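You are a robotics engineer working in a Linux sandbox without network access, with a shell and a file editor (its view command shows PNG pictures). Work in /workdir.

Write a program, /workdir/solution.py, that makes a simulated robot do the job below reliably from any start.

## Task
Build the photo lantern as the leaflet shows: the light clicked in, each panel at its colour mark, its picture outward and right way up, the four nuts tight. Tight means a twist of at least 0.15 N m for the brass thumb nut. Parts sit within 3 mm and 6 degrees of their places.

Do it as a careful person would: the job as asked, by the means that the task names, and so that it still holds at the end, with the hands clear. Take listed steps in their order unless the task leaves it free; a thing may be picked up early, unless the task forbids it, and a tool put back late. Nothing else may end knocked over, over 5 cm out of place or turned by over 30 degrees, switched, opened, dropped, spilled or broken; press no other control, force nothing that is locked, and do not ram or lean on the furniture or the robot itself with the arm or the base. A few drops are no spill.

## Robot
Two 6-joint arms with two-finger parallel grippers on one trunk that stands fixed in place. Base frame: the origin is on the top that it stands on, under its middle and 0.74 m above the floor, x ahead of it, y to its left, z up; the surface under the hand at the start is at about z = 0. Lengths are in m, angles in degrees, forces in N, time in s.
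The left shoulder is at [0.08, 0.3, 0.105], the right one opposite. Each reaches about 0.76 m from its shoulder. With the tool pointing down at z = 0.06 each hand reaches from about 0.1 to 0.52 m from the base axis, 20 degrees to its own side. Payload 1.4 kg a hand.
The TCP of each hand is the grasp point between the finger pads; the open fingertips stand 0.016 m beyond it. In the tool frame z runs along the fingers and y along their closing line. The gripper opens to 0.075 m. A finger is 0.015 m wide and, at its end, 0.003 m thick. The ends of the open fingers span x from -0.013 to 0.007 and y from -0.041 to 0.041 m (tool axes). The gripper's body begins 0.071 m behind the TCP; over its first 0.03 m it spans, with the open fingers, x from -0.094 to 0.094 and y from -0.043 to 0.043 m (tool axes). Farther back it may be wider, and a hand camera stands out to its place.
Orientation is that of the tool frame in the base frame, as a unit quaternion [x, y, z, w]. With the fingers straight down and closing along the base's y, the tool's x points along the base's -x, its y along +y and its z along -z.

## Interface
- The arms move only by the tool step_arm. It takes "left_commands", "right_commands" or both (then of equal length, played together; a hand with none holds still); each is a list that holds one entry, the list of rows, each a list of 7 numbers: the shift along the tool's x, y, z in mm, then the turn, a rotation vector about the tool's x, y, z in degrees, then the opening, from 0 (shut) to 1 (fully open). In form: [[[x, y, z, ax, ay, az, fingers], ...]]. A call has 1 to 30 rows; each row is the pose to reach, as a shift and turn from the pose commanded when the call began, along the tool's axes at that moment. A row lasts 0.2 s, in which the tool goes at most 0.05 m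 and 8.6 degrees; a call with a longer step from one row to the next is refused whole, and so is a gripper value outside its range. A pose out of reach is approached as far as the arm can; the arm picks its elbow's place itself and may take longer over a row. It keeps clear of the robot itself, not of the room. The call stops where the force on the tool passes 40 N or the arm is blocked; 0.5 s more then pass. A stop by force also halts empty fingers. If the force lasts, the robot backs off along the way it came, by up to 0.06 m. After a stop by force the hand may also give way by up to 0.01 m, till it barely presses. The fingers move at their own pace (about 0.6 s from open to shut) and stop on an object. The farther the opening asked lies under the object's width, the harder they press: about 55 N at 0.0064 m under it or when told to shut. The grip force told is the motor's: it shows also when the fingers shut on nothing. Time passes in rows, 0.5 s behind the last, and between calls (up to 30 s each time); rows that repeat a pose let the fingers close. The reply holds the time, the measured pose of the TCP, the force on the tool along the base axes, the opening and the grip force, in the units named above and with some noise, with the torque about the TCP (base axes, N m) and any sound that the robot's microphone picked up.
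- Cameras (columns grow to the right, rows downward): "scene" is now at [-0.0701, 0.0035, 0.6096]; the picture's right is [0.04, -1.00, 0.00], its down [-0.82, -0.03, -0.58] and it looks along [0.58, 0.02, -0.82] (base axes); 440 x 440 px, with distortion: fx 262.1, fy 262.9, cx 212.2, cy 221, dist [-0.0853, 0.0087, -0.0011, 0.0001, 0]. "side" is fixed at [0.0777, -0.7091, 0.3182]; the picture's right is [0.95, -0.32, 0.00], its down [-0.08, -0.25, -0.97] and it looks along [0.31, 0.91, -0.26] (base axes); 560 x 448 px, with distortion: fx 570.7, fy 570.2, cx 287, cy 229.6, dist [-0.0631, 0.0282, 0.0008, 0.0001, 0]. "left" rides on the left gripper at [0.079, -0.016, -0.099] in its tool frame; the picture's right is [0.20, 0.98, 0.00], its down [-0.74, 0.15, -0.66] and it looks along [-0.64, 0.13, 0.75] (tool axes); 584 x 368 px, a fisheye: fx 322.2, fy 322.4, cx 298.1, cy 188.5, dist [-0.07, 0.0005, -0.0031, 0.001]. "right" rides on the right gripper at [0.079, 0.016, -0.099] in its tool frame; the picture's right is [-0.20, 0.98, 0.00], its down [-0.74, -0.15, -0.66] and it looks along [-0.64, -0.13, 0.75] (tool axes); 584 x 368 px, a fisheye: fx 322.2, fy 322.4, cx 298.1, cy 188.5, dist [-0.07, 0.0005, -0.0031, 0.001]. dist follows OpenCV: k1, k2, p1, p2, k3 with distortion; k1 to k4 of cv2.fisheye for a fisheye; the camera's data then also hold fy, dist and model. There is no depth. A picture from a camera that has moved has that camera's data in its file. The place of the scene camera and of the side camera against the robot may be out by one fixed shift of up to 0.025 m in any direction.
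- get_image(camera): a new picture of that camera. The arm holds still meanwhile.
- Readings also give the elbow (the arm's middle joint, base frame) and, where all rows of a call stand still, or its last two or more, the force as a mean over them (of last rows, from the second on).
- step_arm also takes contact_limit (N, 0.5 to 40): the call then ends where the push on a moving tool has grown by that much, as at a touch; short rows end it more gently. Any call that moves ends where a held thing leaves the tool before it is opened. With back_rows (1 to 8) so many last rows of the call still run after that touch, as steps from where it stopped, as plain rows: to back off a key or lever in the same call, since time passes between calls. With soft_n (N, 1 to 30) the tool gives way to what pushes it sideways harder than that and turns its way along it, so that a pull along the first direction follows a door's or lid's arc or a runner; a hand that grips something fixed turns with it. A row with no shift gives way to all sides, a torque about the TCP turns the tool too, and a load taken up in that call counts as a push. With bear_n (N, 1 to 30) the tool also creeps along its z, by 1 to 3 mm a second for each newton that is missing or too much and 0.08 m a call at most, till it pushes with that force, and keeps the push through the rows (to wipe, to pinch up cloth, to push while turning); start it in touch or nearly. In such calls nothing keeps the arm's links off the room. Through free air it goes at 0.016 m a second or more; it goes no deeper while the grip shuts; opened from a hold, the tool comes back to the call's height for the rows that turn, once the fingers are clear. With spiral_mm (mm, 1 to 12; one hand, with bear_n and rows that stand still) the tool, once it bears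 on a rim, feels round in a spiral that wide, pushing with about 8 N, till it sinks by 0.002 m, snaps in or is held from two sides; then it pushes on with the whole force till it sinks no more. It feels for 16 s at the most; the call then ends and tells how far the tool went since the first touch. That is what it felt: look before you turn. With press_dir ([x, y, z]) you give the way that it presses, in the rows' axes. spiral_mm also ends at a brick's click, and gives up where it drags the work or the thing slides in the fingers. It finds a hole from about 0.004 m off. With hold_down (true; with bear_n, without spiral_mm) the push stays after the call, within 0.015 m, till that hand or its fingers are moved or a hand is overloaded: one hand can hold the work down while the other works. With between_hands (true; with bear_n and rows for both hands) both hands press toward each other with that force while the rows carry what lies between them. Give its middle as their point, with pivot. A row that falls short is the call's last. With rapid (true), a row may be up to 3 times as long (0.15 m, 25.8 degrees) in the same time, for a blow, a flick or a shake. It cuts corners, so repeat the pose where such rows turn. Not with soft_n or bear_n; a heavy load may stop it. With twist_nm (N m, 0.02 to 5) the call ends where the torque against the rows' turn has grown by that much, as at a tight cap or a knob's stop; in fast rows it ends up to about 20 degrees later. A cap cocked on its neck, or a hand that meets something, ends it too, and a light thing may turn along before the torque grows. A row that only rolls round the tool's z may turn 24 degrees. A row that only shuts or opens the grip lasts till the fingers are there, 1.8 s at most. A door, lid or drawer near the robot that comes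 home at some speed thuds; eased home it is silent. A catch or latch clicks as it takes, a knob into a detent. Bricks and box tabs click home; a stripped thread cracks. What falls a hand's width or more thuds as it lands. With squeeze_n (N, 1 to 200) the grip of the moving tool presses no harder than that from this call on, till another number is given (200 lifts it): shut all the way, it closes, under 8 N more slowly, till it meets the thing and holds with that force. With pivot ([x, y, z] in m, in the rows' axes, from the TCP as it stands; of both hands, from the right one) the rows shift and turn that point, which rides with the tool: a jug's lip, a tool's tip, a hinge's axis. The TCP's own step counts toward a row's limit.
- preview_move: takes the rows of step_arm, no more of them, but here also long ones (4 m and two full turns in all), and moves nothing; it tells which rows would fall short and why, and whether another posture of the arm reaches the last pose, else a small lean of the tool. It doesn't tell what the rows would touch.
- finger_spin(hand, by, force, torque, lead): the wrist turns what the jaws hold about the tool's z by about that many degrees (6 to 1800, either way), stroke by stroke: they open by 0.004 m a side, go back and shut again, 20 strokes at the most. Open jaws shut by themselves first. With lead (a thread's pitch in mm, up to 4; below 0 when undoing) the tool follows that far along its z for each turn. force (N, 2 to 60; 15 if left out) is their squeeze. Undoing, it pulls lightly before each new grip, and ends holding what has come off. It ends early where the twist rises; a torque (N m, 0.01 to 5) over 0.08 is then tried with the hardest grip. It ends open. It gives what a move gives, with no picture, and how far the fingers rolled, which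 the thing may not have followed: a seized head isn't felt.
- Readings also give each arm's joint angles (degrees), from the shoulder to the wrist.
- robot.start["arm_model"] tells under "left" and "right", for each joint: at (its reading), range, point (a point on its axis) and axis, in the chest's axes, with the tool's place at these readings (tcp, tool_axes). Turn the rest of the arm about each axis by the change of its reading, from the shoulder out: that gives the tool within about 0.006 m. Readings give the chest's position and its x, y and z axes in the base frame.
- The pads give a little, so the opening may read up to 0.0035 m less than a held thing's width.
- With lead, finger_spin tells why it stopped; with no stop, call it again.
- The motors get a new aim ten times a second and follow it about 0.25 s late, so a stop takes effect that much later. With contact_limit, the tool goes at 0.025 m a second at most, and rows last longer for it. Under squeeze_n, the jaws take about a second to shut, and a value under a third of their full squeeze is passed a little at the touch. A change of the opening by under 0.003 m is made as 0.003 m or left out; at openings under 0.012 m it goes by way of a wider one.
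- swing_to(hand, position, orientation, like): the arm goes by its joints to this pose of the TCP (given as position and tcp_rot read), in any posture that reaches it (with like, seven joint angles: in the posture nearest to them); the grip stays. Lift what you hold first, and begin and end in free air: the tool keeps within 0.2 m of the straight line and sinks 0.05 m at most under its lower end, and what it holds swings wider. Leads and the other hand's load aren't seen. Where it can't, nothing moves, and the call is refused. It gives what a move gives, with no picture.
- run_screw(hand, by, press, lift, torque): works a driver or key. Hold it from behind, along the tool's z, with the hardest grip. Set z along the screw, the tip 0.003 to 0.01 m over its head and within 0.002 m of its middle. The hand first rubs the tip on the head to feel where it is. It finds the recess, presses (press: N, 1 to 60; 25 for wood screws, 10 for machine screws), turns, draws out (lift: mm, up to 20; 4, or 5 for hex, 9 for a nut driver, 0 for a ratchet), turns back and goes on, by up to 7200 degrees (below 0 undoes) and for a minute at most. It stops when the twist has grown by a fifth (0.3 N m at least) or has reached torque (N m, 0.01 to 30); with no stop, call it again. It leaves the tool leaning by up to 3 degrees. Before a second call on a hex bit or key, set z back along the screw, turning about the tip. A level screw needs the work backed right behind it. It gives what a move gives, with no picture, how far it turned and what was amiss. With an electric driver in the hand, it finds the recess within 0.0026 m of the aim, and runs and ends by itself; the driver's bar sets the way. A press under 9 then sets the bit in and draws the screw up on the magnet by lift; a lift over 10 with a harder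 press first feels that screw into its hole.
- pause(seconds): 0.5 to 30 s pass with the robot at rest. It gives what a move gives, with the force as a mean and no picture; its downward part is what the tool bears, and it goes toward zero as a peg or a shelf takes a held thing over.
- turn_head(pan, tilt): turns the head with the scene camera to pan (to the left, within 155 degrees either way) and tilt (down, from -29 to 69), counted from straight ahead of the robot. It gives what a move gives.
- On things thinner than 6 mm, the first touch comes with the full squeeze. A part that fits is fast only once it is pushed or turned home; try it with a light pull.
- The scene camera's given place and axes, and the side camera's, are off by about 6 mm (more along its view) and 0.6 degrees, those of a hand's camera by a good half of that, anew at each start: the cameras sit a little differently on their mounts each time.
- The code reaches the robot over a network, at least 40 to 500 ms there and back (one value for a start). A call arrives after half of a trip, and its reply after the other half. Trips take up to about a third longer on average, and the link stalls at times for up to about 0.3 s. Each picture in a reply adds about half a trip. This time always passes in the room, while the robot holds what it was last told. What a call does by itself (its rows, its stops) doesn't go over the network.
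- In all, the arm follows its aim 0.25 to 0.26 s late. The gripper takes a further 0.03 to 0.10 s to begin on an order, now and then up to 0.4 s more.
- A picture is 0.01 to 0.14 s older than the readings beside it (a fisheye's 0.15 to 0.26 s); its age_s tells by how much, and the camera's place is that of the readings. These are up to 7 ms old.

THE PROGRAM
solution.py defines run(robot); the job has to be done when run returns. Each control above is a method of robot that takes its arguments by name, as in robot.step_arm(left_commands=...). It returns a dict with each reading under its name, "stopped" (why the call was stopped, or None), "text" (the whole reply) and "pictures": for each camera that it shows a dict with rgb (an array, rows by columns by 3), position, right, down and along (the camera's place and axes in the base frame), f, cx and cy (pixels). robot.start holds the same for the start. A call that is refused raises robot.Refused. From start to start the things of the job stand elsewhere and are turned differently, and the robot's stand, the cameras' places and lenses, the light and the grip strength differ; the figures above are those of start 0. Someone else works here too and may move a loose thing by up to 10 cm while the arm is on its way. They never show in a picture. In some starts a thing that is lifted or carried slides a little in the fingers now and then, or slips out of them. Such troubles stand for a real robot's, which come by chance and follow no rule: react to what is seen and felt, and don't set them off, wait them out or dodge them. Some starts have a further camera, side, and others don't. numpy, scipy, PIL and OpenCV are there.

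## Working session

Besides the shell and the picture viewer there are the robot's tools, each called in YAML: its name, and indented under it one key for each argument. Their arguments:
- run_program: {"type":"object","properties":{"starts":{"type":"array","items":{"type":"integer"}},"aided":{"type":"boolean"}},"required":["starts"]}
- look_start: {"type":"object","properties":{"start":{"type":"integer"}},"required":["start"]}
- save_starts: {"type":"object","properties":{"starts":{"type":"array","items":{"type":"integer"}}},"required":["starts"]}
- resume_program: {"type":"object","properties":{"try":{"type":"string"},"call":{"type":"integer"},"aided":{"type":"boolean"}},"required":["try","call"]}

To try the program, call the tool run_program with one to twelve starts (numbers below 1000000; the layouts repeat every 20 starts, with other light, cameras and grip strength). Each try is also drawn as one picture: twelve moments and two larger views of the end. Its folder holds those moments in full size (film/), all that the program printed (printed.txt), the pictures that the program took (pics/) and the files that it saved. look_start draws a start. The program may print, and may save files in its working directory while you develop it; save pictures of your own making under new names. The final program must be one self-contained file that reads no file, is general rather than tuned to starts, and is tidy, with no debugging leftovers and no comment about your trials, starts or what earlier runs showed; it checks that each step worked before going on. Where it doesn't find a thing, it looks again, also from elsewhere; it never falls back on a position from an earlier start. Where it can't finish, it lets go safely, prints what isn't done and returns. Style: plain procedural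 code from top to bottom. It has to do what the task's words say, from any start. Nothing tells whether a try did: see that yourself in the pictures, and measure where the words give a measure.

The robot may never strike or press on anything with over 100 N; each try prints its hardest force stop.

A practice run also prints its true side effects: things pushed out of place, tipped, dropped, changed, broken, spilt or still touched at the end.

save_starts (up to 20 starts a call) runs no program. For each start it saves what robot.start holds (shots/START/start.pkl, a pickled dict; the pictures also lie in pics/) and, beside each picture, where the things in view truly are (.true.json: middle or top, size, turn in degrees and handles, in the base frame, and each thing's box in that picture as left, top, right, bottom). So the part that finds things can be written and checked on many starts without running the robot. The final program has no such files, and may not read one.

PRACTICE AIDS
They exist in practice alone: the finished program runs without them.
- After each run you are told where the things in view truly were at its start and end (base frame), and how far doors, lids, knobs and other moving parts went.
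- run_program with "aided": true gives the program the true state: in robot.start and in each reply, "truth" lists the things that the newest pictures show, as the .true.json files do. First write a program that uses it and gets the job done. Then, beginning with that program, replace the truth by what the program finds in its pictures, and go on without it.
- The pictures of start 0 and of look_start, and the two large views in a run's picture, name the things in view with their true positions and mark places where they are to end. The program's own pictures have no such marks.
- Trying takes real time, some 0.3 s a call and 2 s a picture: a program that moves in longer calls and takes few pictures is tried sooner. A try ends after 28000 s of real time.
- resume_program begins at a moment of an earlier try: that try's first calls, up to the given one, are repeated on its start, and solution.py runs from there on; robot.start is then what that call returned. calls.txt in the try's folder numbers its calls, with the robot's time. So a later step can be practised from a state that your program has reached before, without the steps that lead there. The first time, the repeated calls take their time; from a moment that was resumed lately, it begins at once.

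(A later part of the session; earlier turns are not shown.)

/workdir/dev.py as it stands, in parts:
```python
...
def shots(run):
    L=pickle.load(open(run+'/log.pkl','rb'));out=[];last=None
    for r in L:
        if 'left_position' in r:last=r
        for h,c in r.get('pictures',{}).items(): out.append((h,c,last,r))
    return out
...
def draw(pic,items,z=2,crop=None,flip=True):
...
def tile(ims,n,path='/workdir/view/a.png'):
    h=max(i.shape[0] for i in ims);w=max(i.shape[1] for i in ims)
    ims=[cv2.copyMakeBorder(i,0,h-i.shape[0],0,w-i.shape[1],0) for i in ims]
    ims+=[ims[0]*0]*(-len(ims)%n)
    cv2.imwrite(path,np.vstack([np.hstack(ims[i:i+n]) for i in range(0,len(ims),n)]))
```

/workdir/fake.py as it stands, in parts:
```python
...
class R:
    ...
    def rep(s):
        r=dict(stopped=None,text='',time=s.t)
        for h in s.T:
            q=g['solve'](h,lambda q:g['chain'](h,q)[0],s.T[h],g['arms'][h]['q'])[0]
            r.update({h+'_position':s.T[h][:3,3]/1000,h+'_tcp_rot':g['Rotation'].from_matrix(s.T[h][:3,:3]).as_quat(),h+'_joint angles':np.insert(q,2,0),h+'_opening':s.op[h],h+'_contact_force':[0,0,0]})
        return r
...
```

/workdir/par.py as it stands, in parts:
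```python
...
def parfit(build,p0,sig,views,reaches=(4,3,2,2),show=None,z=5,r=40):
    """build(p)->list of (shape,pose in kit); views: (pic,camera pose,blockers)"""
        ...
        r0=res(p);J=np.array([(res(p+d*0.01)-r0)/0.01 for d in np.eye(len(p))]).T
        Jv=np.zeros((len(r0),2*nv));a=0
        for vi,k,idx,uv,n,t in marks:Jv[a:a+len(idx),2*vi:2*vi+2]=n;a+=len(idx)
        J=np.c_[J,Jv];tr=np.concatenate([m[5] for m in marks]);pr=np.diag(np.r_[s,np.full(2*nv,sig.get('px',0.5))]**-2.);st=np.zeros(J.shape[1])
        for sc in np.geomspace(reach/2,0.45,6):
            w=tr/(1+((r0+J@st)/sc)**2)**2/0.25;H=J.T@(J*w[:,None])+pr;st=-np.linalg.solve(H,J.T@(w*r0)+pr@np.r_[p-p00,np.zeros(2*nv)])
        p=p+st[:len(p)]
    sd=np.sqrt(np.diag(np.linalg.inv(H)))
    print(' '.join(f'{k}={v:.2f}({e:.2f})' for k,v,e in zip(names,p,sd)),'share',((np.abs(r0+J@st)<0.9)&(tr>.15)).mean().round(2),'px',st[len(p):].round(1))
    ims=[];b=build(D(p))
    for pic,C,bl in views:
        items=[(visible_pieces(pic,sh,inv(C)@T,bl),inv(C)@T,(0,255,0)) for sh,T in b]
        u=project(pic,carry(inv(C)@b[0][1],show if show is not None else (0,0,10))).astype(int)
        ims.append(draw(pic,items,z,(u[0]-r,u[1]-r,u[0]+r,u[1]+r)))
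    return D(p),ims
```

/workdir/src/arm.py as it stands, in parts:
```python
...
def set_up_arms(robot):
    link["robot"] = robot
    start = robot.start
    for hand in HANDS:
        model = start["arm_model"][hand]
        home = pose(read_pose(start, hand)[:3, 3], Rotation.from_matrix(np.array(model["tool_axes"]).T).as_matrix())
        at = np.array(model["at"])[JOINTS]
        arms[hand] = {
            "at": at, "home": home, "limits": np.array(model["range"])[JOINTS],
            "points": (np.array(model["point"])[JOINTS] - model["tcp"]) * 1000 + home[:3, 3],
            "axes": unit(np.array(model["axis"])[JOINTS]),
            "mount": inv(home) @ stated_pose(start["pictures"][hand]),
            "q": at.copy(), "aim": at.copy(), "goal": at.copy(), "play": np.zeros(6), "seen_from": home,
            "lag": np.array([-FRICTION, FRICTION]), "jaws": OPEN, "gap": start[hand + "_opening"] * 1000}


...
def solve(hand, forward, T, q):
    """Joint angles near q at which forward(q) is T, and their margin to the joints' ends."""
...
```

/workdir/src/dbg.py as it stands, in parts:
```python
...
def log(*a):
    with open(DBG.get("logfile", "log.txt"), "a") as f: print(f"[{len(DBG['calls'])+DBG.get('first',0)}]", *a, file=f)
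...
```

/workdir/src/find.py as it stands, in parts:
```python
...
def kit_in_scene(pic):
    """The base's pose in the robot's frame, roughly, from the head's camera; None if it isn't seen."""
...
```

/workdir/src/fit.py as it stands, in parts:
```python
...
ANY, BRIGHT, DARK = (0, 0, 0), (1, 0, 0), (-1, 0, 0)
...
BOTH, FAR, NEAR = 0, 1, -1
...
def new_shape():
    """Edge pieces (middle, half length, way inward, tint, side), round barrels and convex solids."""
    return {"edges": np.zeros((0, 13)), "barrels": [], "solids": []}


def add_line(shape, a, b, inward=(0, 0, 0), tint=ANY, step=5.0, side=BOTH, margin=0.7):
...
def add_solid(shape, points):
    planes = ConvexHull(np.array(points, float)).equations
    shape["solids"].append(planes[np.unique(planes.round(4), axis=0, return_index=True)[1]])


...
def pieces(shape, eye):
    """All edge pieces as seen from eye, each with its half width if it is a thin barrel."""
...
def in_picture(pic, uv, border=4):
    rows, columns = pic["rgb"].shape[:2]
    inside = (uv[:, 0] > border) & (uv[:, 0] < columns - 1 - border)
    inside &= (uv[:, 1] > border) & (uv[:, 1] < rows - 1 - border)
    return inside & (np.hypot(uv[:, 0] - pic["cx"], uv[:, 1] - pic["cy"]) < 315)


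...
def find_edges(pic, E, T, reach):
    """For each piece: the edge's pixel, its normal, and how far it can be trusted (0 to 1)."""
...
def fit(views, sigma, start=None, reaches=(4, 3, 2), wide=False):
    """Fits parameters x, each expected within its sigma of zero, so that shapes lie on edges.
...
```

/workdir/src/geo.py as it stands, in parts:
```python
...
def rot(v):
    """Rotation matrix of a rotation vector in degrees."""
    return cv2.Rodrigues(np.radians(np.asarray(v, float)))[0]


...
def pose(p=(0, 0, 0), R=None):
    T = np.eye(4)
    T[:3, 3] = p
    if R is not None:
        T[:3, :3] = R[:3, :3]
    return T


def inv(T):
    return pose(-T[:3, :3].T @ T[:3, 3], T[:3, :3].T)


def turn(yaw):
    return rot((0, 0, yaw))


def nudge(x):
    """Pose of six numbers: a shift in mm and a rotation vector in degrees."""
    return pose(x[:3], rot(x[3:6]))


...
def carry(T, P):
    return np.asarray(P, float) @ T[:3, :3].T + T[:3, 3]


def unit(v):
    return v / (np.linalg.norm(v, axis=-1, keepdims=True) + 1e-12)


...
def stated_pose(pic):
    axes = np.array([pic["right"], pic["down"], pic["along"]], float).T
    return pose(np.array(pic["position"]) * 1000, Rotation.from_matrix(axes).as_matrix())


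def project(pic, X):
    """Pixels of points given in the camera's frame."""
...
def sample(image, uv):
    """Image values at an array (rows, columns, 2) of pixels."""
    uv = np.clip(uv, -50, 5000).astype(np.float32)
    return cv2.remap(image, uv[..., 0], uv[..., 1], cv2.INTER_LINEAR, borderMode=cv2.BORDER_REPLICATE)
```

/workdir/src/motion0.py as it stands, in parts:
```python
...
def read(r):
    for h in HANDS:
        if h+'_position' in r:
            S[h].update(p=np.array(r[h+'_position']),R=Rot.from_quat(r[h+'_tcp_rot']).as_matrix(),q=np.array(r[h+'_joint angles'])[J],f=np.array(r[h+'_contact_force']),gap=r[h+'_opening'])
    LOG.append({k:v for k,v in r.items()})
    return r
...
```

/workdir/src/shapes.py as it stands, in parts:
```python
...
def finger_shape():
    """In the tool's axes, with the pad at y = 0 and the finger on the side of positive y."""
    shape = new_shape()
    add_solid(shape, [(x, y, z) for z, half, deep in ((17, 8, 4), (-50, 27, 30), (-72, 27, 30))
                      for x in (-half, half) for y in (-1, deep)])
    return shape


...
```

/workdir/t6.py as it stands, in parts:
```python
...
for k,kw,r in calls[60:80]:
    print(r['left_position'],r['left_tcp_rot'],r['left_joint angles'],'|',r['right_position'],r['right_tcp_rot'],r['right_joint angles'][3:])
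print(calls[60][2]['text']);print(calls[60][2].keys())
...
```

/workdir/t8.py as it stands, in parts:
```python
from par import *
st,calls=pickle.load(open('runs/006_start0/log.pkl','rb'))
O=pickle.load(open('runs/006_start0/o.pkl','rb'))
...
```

View /workdir/view/a.png

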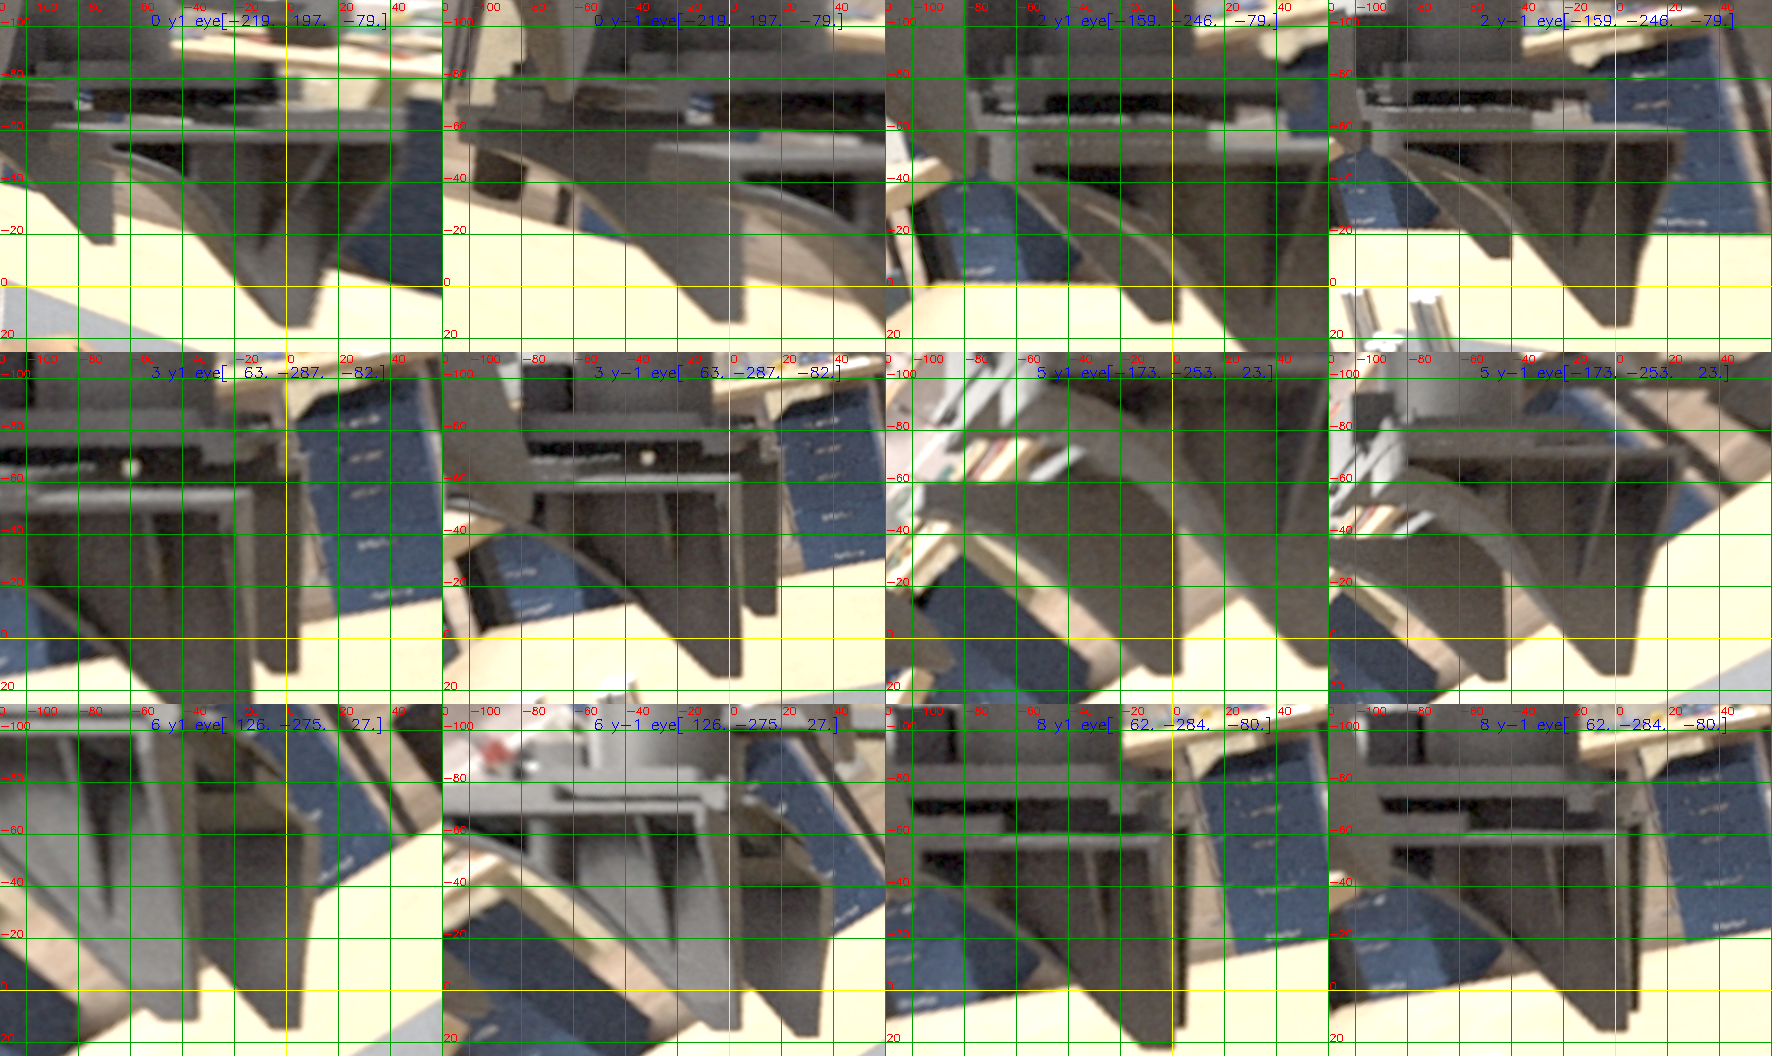

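```bash
cd /workdir && cat > t9.py <<'E'
from dev import *
def rp(r,h):return pose(np.array(r[h+'_position'])*1000,Rotation.from_quat(r[h+'_tcp_rot']).as_matrix())
data=[]
for k in range(20):
    st=pickle.load(open(f'shots/{k}/start.pkl','rb'))
    for h in('left','right'):
        m=st['arm_model'][h];home=pose(rp(st,h)[:3,3],Rotation.from_matrix(np.array(m['tool_axes']).T).as_matrix())
        data.append(((k,h),st['pictures'][h],inv(home)@stated_pose(st['pictures'][h]),st[h+'_opening']*1000))
for k in (2,4,7):
    seen=set()
    for h,c,last,r in shots(f'runs/005_start{k}'):
        if h in('left','right'):
            g=last[h+'_opening']*1000
            if 10<g<70 and (h,round(g/5)) not in seen:
                seen.add((h,round(g/5)));data.append(((k,h),c,[d for d in data if d[0]==(k,h)][0][2],g))
print(len(data),[round(d[3]) for d in data[40:]])
ZI=[None,0,-15,-30,-42];ZO=[None,0,-15,-30,-45]
p0=dict(tip=15.5,xf=5,xi0=-6,xi1=-21,xi2=-35,xi3=-54,xi4=-75,t0=2,t1=5,t2=10,t3=15,t4=20,y0=0)
names=list(p0)
def shape(p,gap,eye_y):
    s=new_shape()
    for sg in(1,-1):
        y=sg*(gap/2+p['y0']);zi=[p['tip']]+ZI[1:];zo=[p['tip']]+ZO[1:]
        inner=[(p[f'xi{i}'],y,zi[i]) for i in range(5)];outer=[(p['xf'],y+sg*p[f't{i}'],zo[i]) for i in range(5)]
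        def line(a,b,inw,n):
            a,b=np.array(a,float),np.array(b,float)
            for k in range(n):s['edges']=np.vstack([s['edges'],[*(a+(b-a)*(k+.5)/n),*((b-a)/n/2.4),*inw,0,0,0,0]])
        if (y-eye_y)*sg>4:
            for a,b in zip(inner,inner[1:]):line(a,b,(0,sg,0),4)
            if (y-eye_y)*sg>25:line(inner[0],(p['xf'],y,p['tip']),(0,sg,0),2)
        elif (y-eye_y)*sg<-2: line((p['xf'],y,p['tip']),(p['xf'],y,-40),(0,sg,0),8)
        for a,b in zip(outer,outer[1:]):line(a,b,(0,-sg,0),4)
        line((p['xf'],y,p['tip']),outer[0],(0,0,-1),1)
    return s
keys=list(dict.fromkeys(d[0] for d in data));X={k:np.zeros(6) for k in keys};sig=np.array([3,3,4,.35,.35,.35])
p=np.array([p0[k] for k in names],float);D=lambda p:dict(zip(names,p));ps=np.array([1,1,1.5,2,2,3,5,2,3,3,4,5,.3])
pl=lambda M,x:inv(M@nudge(x))
for key,pic,M,gap in data[:40]:
    X[key]=fit([(pic,shape(D(p),gap,M[1,3]),lambda x:pl(M,x),[])],sig,wide=True,reaches=(8,5))[0]
for reach in (8,6,4,3,2,2):
    rows=[];R=[];W=[];I=[]
    for di,(key,pic,M,gap) in enumerate(data):
        E=pieces(shape(D(p),gap,M[1,3]),np.zeros(3));T=pl(M,X[key]);uv,n,t=find_edges(pic,E,T,reach)
        t=t*in_picture(pic,uv)
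        f=lambda p,x:((project(pic,carry(pl(M,x),shape(D(p),gap,M[1,3])['edges'][:,:3]))-uv)*n).sum(1)
        r=f(p,X[key]);J=np.zeros((len(r),len(p)+6*len(keys)))
        for j in range(len(p)):J[:,j]=(f(p+np.eye(len(p))[j]*.01,X[key])-r)/.01
        for j in range(6):J[:,len(p)+6*keys.index(key)+j]=(f(p,X[key]+np.eye(6)[j]*.01)-r)/.01
        rows.append(J);R.append(r);W.append(t);I+=[di]*len(r)
    J=np.vstack(rows);r0=np.concatenate(R);tr=np.concatenate(W);pr=np.diag(np.r_[ps,np.tile(sig,len(keys))]**-2.);cur=np.r_[p-[p0[k] for k in names],np.concatenate([X[k] for k in keys])];st=0*cur
    for sc in np.geomspace(reach/2,max(.45,reach/5),6):
        w=tr/(1+((r0+J@st)/sc)**2)**2/.25;H=J.T@(J*w[:,None])+pr;st=-np.linalg.solve(H,J.T@(w*r0)+pr@cur)
    p=p+st[:len(p)]
    for i,k in enumerate(keys):X[k]=X[k]+st[len(p)+6*i:][:6]
    res=r0+J@st;print(reach,((abs(res)<.9)&(tr>.15)).mean(),np.median(abs(res)))
sd=np.sqrt(np.diag(np.linalg.inv(H)));print(' '.join(f'{k}={v:.2f}({e:.2f})' for k,v,e in zip(names,p,sd)))
A=np.array([X[k] for k in keys]);print('mean',A[::2].mean(0),A[1::2].mean(0),'std',A.std(0),'post',sd[len(p):][:6])
I=np.array(I);print(np.median([res[I==i] for i in range(0,40,2)],0))
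for h in('left','right'):
    M=[d for d in data if d[0]==(0,h)][0][2];print(h,M[:3,:3]@X[(0,h)][:3],M[:3,:3]@X[(0,h)][3:])
tile([draw(pic,[(pieces(shape(D(p),gap,M[1,3]),np.zeros(3)),pl(M,X[key]),(0,255,0))],1.8,(40,110,560,368)) for key,pic,M,gap in [data[i] for i in (6,7,40,41)]],2)
E
OMP_NUM_THREADS=1 python3 t9.py
```

```text
46 [22, 22, 22, 22, 22, 22]
8 0.7987012987012987 0.27376322406811815
6 0.814935064935065 0.2818989261650586
4 0.8155844155844156 0.21683889250568583
3 0.8376623376623377 0.18070460082928952
2 0.8457792207792207 0.11635477765221919
2 0.8470779220779221 0.0800124275754954
tip=13.01(0.18) xf=5.22(0.42) xi0=-6.17(0.45) xi1=-17.98(0.46) xi2=-28.81(0.45) xi3=-39.62(0.46) xi4=-48.44(0.48) t0=2.81(0.04) t1=5.06(0.04) t2=7.88(0.06) t3=14.21(0.09) t4=20.42(0.08) y0=0.02(0.03)
mean [-0.43  1.61 -1.07 -0.03  0.13  0.16] [ 0.41  2.47 -1.38  0.01  0.06  0.  ] std [2.28 1.9  3.42 0.16 0.1  0.2 ] post [0.67 0.44 0.43 0.15 0.26 0.11]
[-0.02 -0.05 -0.05 -0.05  0.1   0.05  0.08  0.07 -0.01  0.08 -0.    0.07  0.07  0.01 -0.11  0.05  0.08  0.04  0.    0.05  0.07  0.09  0.02 -0.05 -0.1   0.01  0.15  0.09  0.08  0.02  0.01  0.01  0.04
  0.02 -0.37  0.04  0.05  0.02 -0.01 -0.12 -0.38 -0.73 -1.04 -1.33 -1.58 -0.04 -0.02 -0.02 -0.02 -0.03 -0.01 -0.09 -0.03 -0.02  0.05  0.01 -0.1  -0.22 -0.07  0.06  0.03  0.   -0.04 -0.07 -0.01 -0.03
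  0.03  0.04]
left [-3.32 -5.52  2.04] [ 0.09 -0.1  -0.22]
right [-0.28 -3.85 -1.55] [ 0.17 -0.04 -0.14]
```

View /workdir/view/a.png

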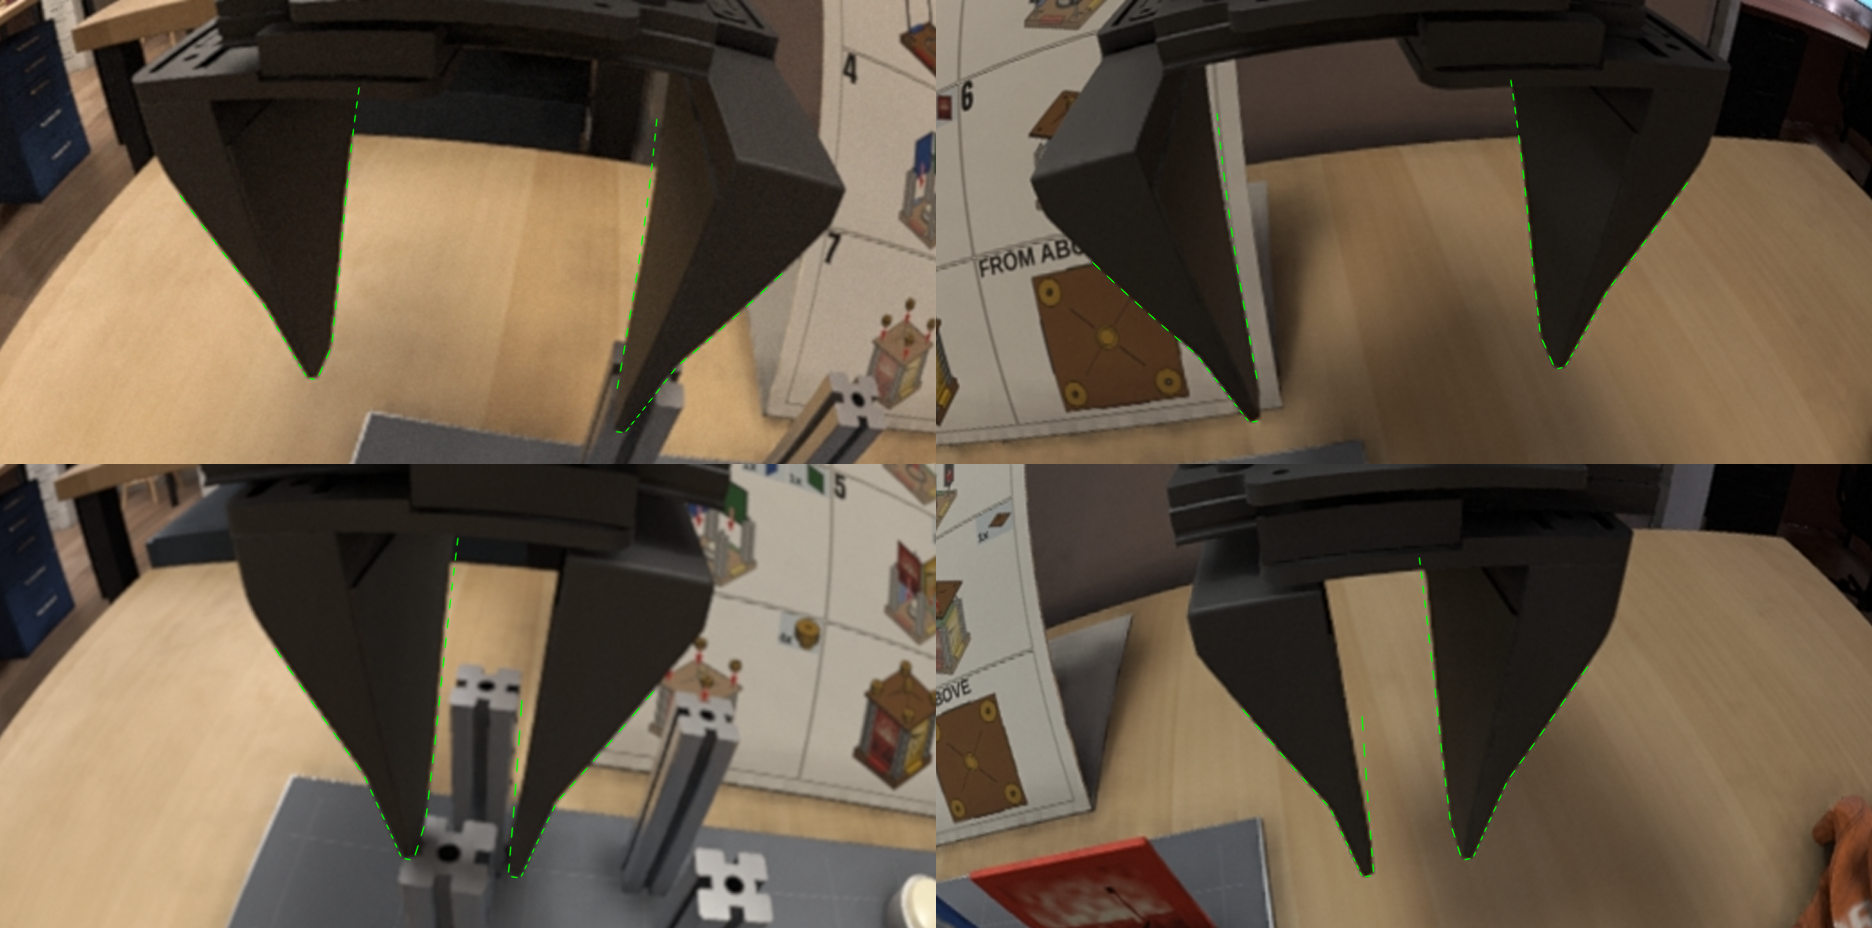

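```bash
cd /workdir && python3 - <<'E'
s=open('t9.py').read()
s=s.replace("y0=0)","y0=0,s1=0.3,s2=1,s3=2,s4=3)").replace("ps=np.array([1,1,1.5,2,2,3,5,2,3,3,4,5,.3])","ps=np.array([1,1,1.5,1.5,2,3,5,2,3,3,4,5,.5,2,2,2,3])")
s=s.replace("inner=[(p[f'xi{i}'],y,zi[i]) for i in range(5)]","inner=[(p[f'xi{i}'],y+sg*p.get(f's{i}',0),zi[i]) for i in range(5)];front=[(p['xf'],a[1],a[2]) for a in inner]")
s=s.replace("elif (y-eye_y)*sg<-2: line((p['xf'],y,p['tip']),(p['xf'],y,-40),(0,sg,0),8)","elif (y-eye_y)*sg<-2:\n            for a,b in zip(front,front[1:]):line(a,b,(0,sg,0),4)")
s=s.replace("ZO=[None,0,-15,-30,-45]","ZO=[None,0,-13,-30,-45]")
open('t9.py','w').write(s)
E
OMP_NUM_THREADS=1 python3 t9.py
```

```text
46 [22, 22, 22, 22, 22, 22]
8 0.9168797953964194 0.11090159876888794
6 0.9376598465473146 0.08465055171443767
4 0.948849104859335 0.06875328322299959
3 0.954923273657289 0.06471493528341946
2 0.9546035805626598 0.06354043005624654
2 0.9546035805626598 0.06332386039968918
tip=14.21(0.16) xf=5.32(0.42) xi0=-5.66(0.44) xi1=-18.87(0.48) xi2=-32.44(0.47) xi3=-46.28(0.48) xi4=-57.14(0.61) t0=2.96(0.05) t1=5.48(0.04) t2=7.83(0.06) t3=14.92(0.08) t4=21.16(0.08) y0=-0.17(0.04) s1=0.11(0.06) s2=1.04(0.05) s3=2.01(0.06) s4=2.77(0.08)
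mean [-0.66  0.56  0.13 -0.04  0.23  0.11] [ 0.43  1.44 -0.3  -0.02  0.05  0.03] std [2.26 1.89 3.47 0.16 0.16 0.19] post [0.54 0.42 0.36 0.14 0.21 0.1 ]
[-0.01  0.02  0.02 -0.01  0.03 -0.02  0.07 -0.01  0.09 -0.01  0.06  0.05  0.08 -0.04  0.   -0.    0.02 -0.    0.05  0.03  0.06  0.05  0.01 -0.01 -0.02 -0.01  0.1   0.08  0.08  0.05  0.06  0.02  0.07
  0.03 -0.08 -0.09 -0.04  0.    0.02 -0.02 -0.02 -0.02 -0.04 -0.05 -0.04 -0.05 -0.04 -0.09 -0.06 -0.07 -0.1  -0.11 -0.05 -0.07 -0.01 -0.03 -0.08 -0.09 -0.08 -0.01 -0.02 -0.05 -0.04 -0.06 -0.05 -0.05
 -0.02  0.06]
left [-3.49 -5.32  3.63] [ 0.09  0.03 -0.15]
right [-0.17 -3.59 -0.03] [ 0.21 -0.11 -0.03]
```

View /workdir/view/a.png

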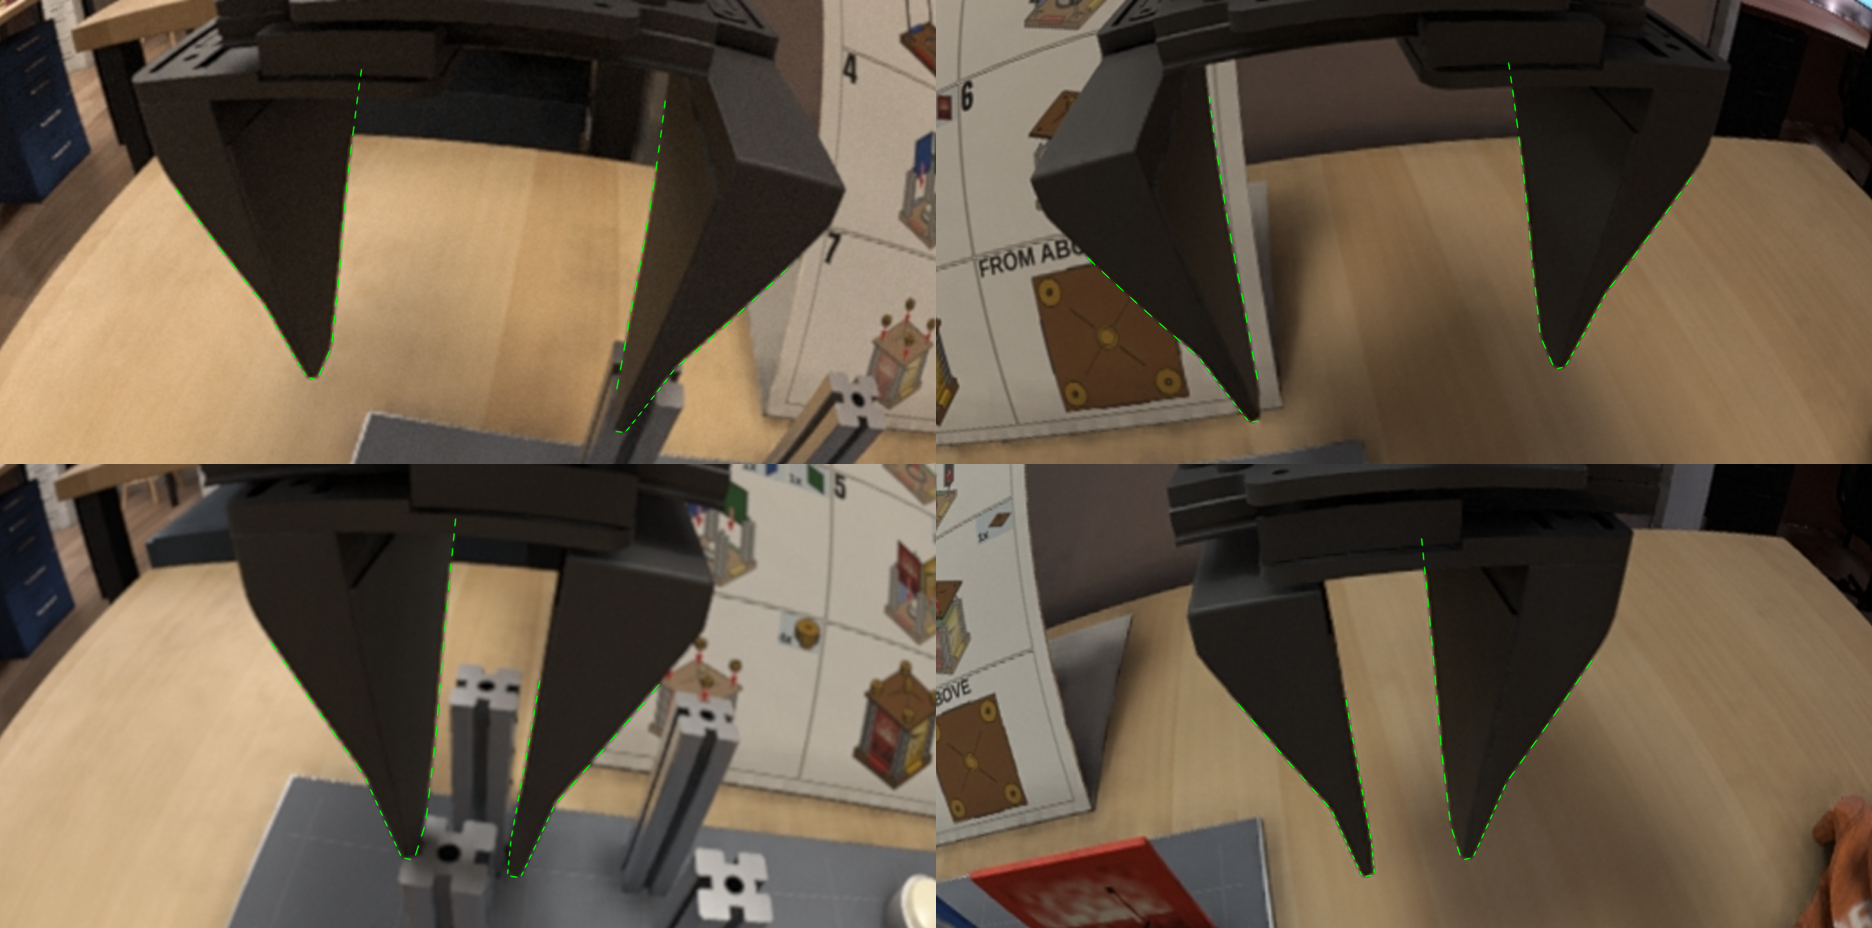

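```bash
cd /workdir
cat > t4.py <<'E'
from dev import *
st,calls=pickle.load(open('runs/006_start0/log.pkl','rb'))
G=pickle.load(open('runs/006_start0/g.pkl','rb'))
ims=[];k=2.3
def ortho(p,T,P,xs,zs,lab):
    im=sample(p['rgb'][:,:,::-1].copy(),project(p,carry(T,P)))
    im=(255*np.clip(im/150,0,1)**0.6).astype(np.uint8)
    for x in range(-140,141,20):
        c=int((x-xs[0])*k);cv2.line(im,(c,0),(c,999),(0,255,255) if x==0 else (0,130,0),1);cv2.putText(im,str(x),(c+1,10),0,0.35,(0,0,255))
    for z in range(-240,30,20):
        c=int((z-zs[0])*k);cv2.line(im,(0,c),(999,c),(0,255,255) if z==0 else (0,130,0),1);cv2.putText(im,str(z),(0,c-1),0,0.35,(0,0,255))
    cv2.putText(im,lab,(150,25),0,0.5,(255,0,0));return im
xs=np.arange(-130,130,1/k);zs=np.arange(-200,25,1/k);X,Z=np.meshgrid(xs,zs)
for i,ax,v in ((1,0,-44),(4,0,0),(7,0,-44),(6,1,-10),(5,1,-10),(0,1,0)):
    n,T,gap,C=G[i];p=calls[n-1][2]['pictures']['right']
    e=inv(T)[:3,3]
    ims.append(ortho(p,T,np.dstack([X,0*X+v,Z] if ax else [0*X+v,X,Z]),xs,zs,f'{i} {"xy"[ax]}={v} eye{e.round()}'))
tile(ims,3)
E
OMP_NUM_THREADS=1 python3 t4.py
```

```text
(no output)
```

View /workdir/view/a.png

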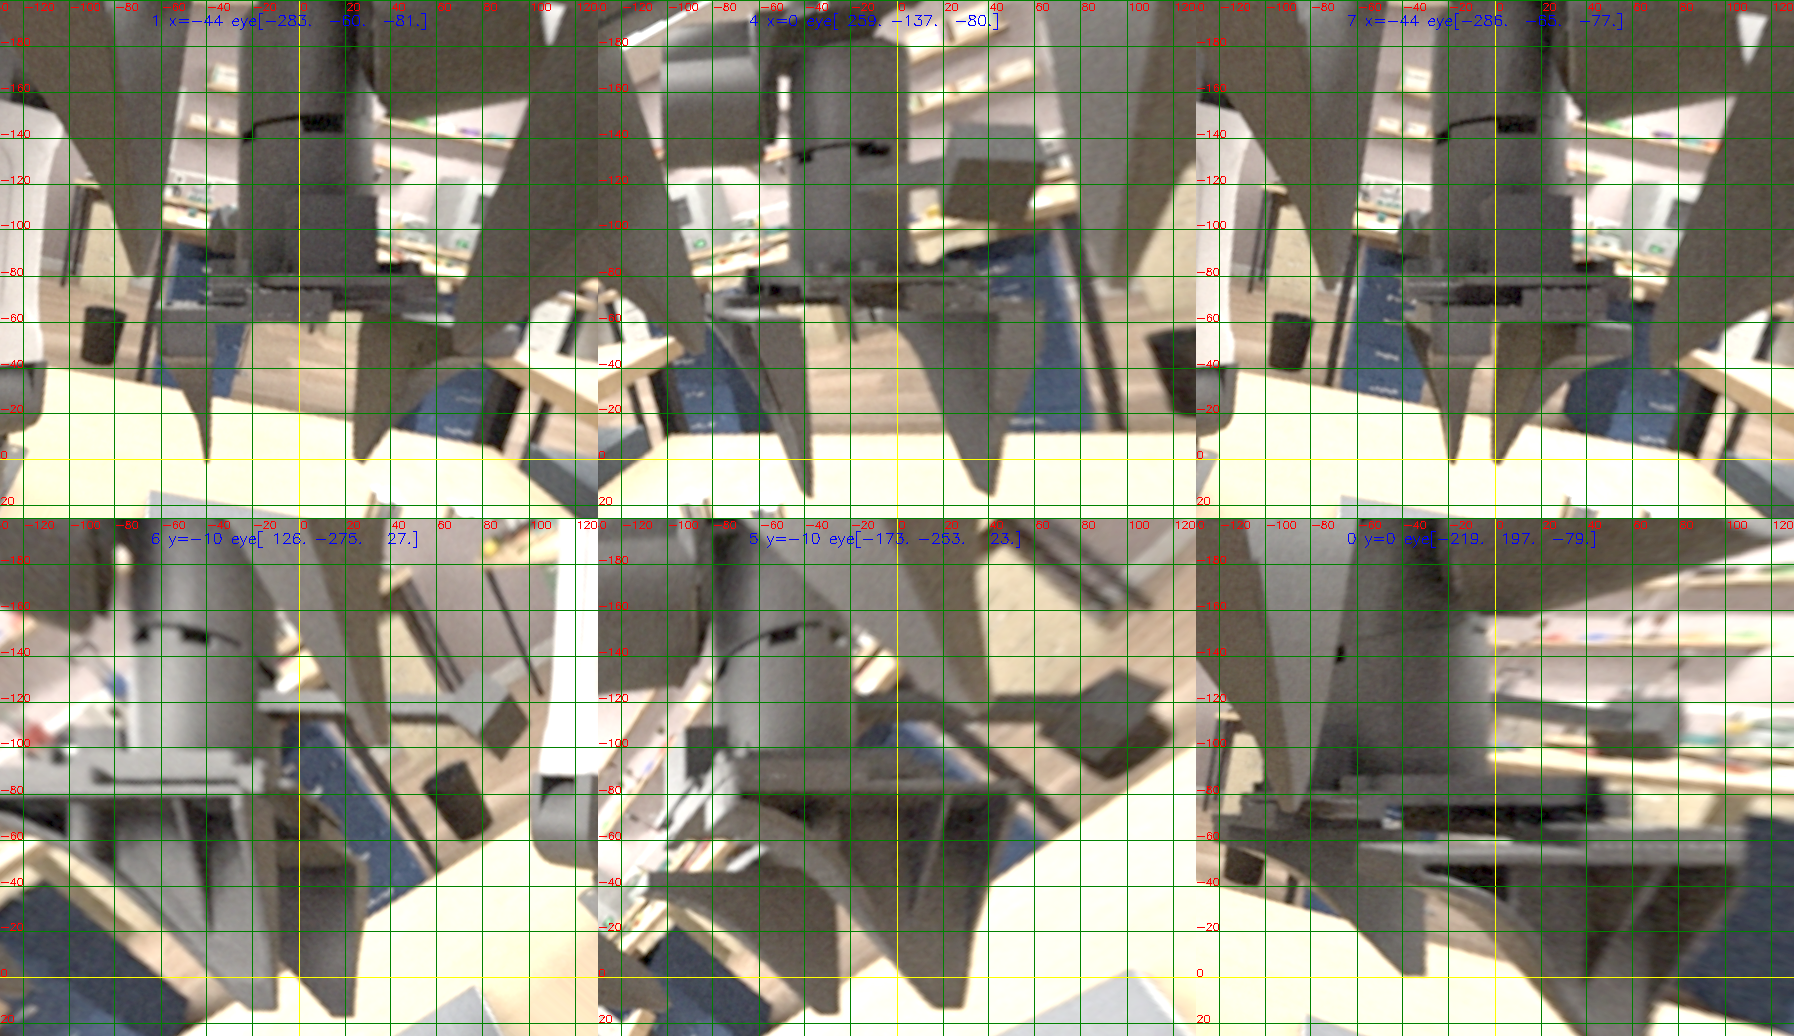

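```bash
cd /workdir && cat > t4.py <<'E'
from dev import *
exec(open('src/find.py').read());log=lambda *a:None
ims=[]
for k in range(20):
    p=pickle.load(open(f'shots/{k}/start.pkl','rb'))['pictures']['scene']
    K=kit_in_scene(p);K[:3,:3]=np.eye(3);T=inv(stated_pose(p))@K
    S=new_shape();c=[(180,-200,0),(180,200,0),(180+75,200,275),(180+75,-200,275)]
    for a,b in zip(c,c[1:]+c[:1]):add_line(S,a,b,step=40)
    u=project(p,carry(T,(150,0,100))).astype(int)
    ims.append(draw(p,[(pieces(S,np.zeros(3)),T,(0,255,0))],1.3,(u[0]-130,u[1]-95,u[0]+130,u[1]+75),flip=False))
tile(ims,5)
E
OMP_NUM_THREADS=1 python3 t4.py
```

```text
(no output)
```

View /workdir/view/a.png

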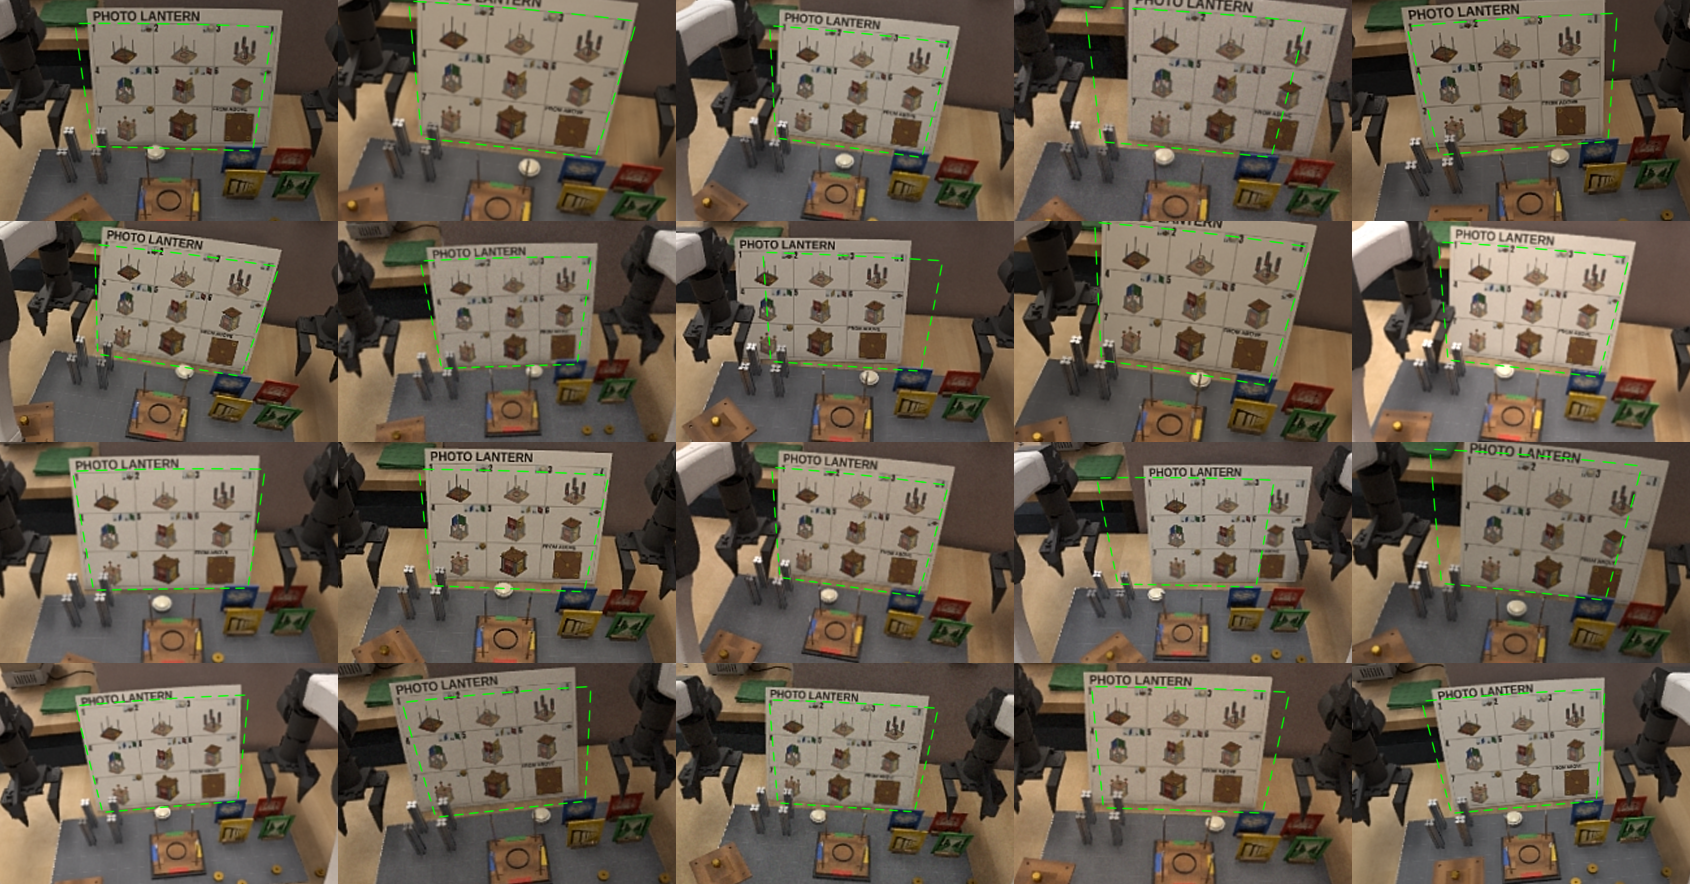

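```bash
cd /workdir && cat > t8.py <<'E'
from par import *
st,calls=pickle.load(open('runs/006_start0/log.pkl','rb'))
O=pickle.load(open('runs/006_start0/o.pkl','rb'))
def V(ids):
    out=[]
    for i in ids:
        n,h,C,T=O[i];T=inv(C)@T
        out.append((calls[n-1][2]['pictures'][h],C,[(finger_shape(),T@pose((0,37.5,0))),(finger_shape(),T@pose((0,-37.5,0),turn(180)))]))
    return out
def leaf(p):
    s=new_shape();c=[(0,-p['w'],0),(0,p['w'],0),(0,p['w'],300),(0,-p['w'],300)]
    for a,b in zip(c,c[1:]+c[:1]):add_line(s,a,b,step=30)
    return [(s,pose((p['x'],p['y'],0),turn(p['yaw'])@rot((0,p['lean'],0))))]
p,i1=parfit(leaf,dict(x=178,y=-20,yaw=0,lean=18,w=200),dict(x=20,y=20,yaw=3,lean=8,w=20),V([3,4,5,6,15,17]),reaches=(25,20,15,10,6,4,3),r=300,z=1)
def box(s,x0,x1,y,z0,z1,step):
    c=np.array([[(x,yy,z) for z in(z0,z1)] for x,yy in ((x1,y),(x0,y),(x0,-y),(x1,-y))])
    faces=[c[:,0],c[:,1]]+[np.array([c[i,0],c[(i+1)%4,0],c[(i+1)%4,1],c[i,1]]) for i in range(4)]
    for f in faces:
        for k in range(4):
            a,b=f[k],f[(k+1)%4];add_line(s,a,b,unit(f[(k+3)%4]-a),ANY,np.linalg.norm(b-a)/max(1,round(np.linalg.norm(b-a)/step)),FAR,0.5)
    add_solid(s,c.reshape(-1,3))
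def panel(p):
    s=new_shape();box(s,-p['t'],p['t'],p['w'],0,p['h'],11)
    t=new_shape();box(t,-p['sx'],p['sx'],p['sy'],0,p['sh'],11)
    out=[]
    for k in (0,1):
        out+=[(s,pose((p[f'x{k}'],p[f'y{k}'],10),turn(p[f'a{k}'])@rot((0,p[f'b{k}'],0)))),(t,pose((26,(-152,-260)[k],10)))]
    return out
p,i2=parfit(panel,dict(t=1.5,w=38.5,h=88,sx=8,sy=27,sh=14,x0=26,y0=-152,a0=0,b0=0,x1=26,y1=-260,a1=0,b1=0),dict(sx=3,sy=3,sh=3),V([9,10,11,12,15,16,17]),reaches=(6,5,4,3,2,2),r=110,z=2,show=(0,-20,40))
tile(i1,3,'view/a.png');tile(i2,4,'view/b.png')
E
OMP_NUM_THREADS=1 python3 t8.py
```

```text
x=186.83(0.36) y=-4.87(0.35) yaw=1.68(0.09) lean=27.88(0.13) w=188.51(0.34) share 0.54 px [ 0.   0.  -0.3  0.2  0.1  0.   0.3  0.3 -0.   0.1 -0.2  0.1]
t=1.39(0.07) w=38.28(0.06) h=87.33(0.13) sx=6.65(0.18) sy=29.88(0.23) sh=13.24(0.59) x0=27.97(0.23) y0=-151.41(0.13) a0=0.18(0.14) b0=-2.09(0.16) x1=28.20(0.21) y1=-259.09(0.12) a1=-0.03(0.11) b1=-2.15(0.14) share 0.91 px [ 1.   0.6  0.5  0.2  0.3 -0.   0.4  0.7 -0.4  0.2 -0.1 -0.2  0.2 -0.1]
```

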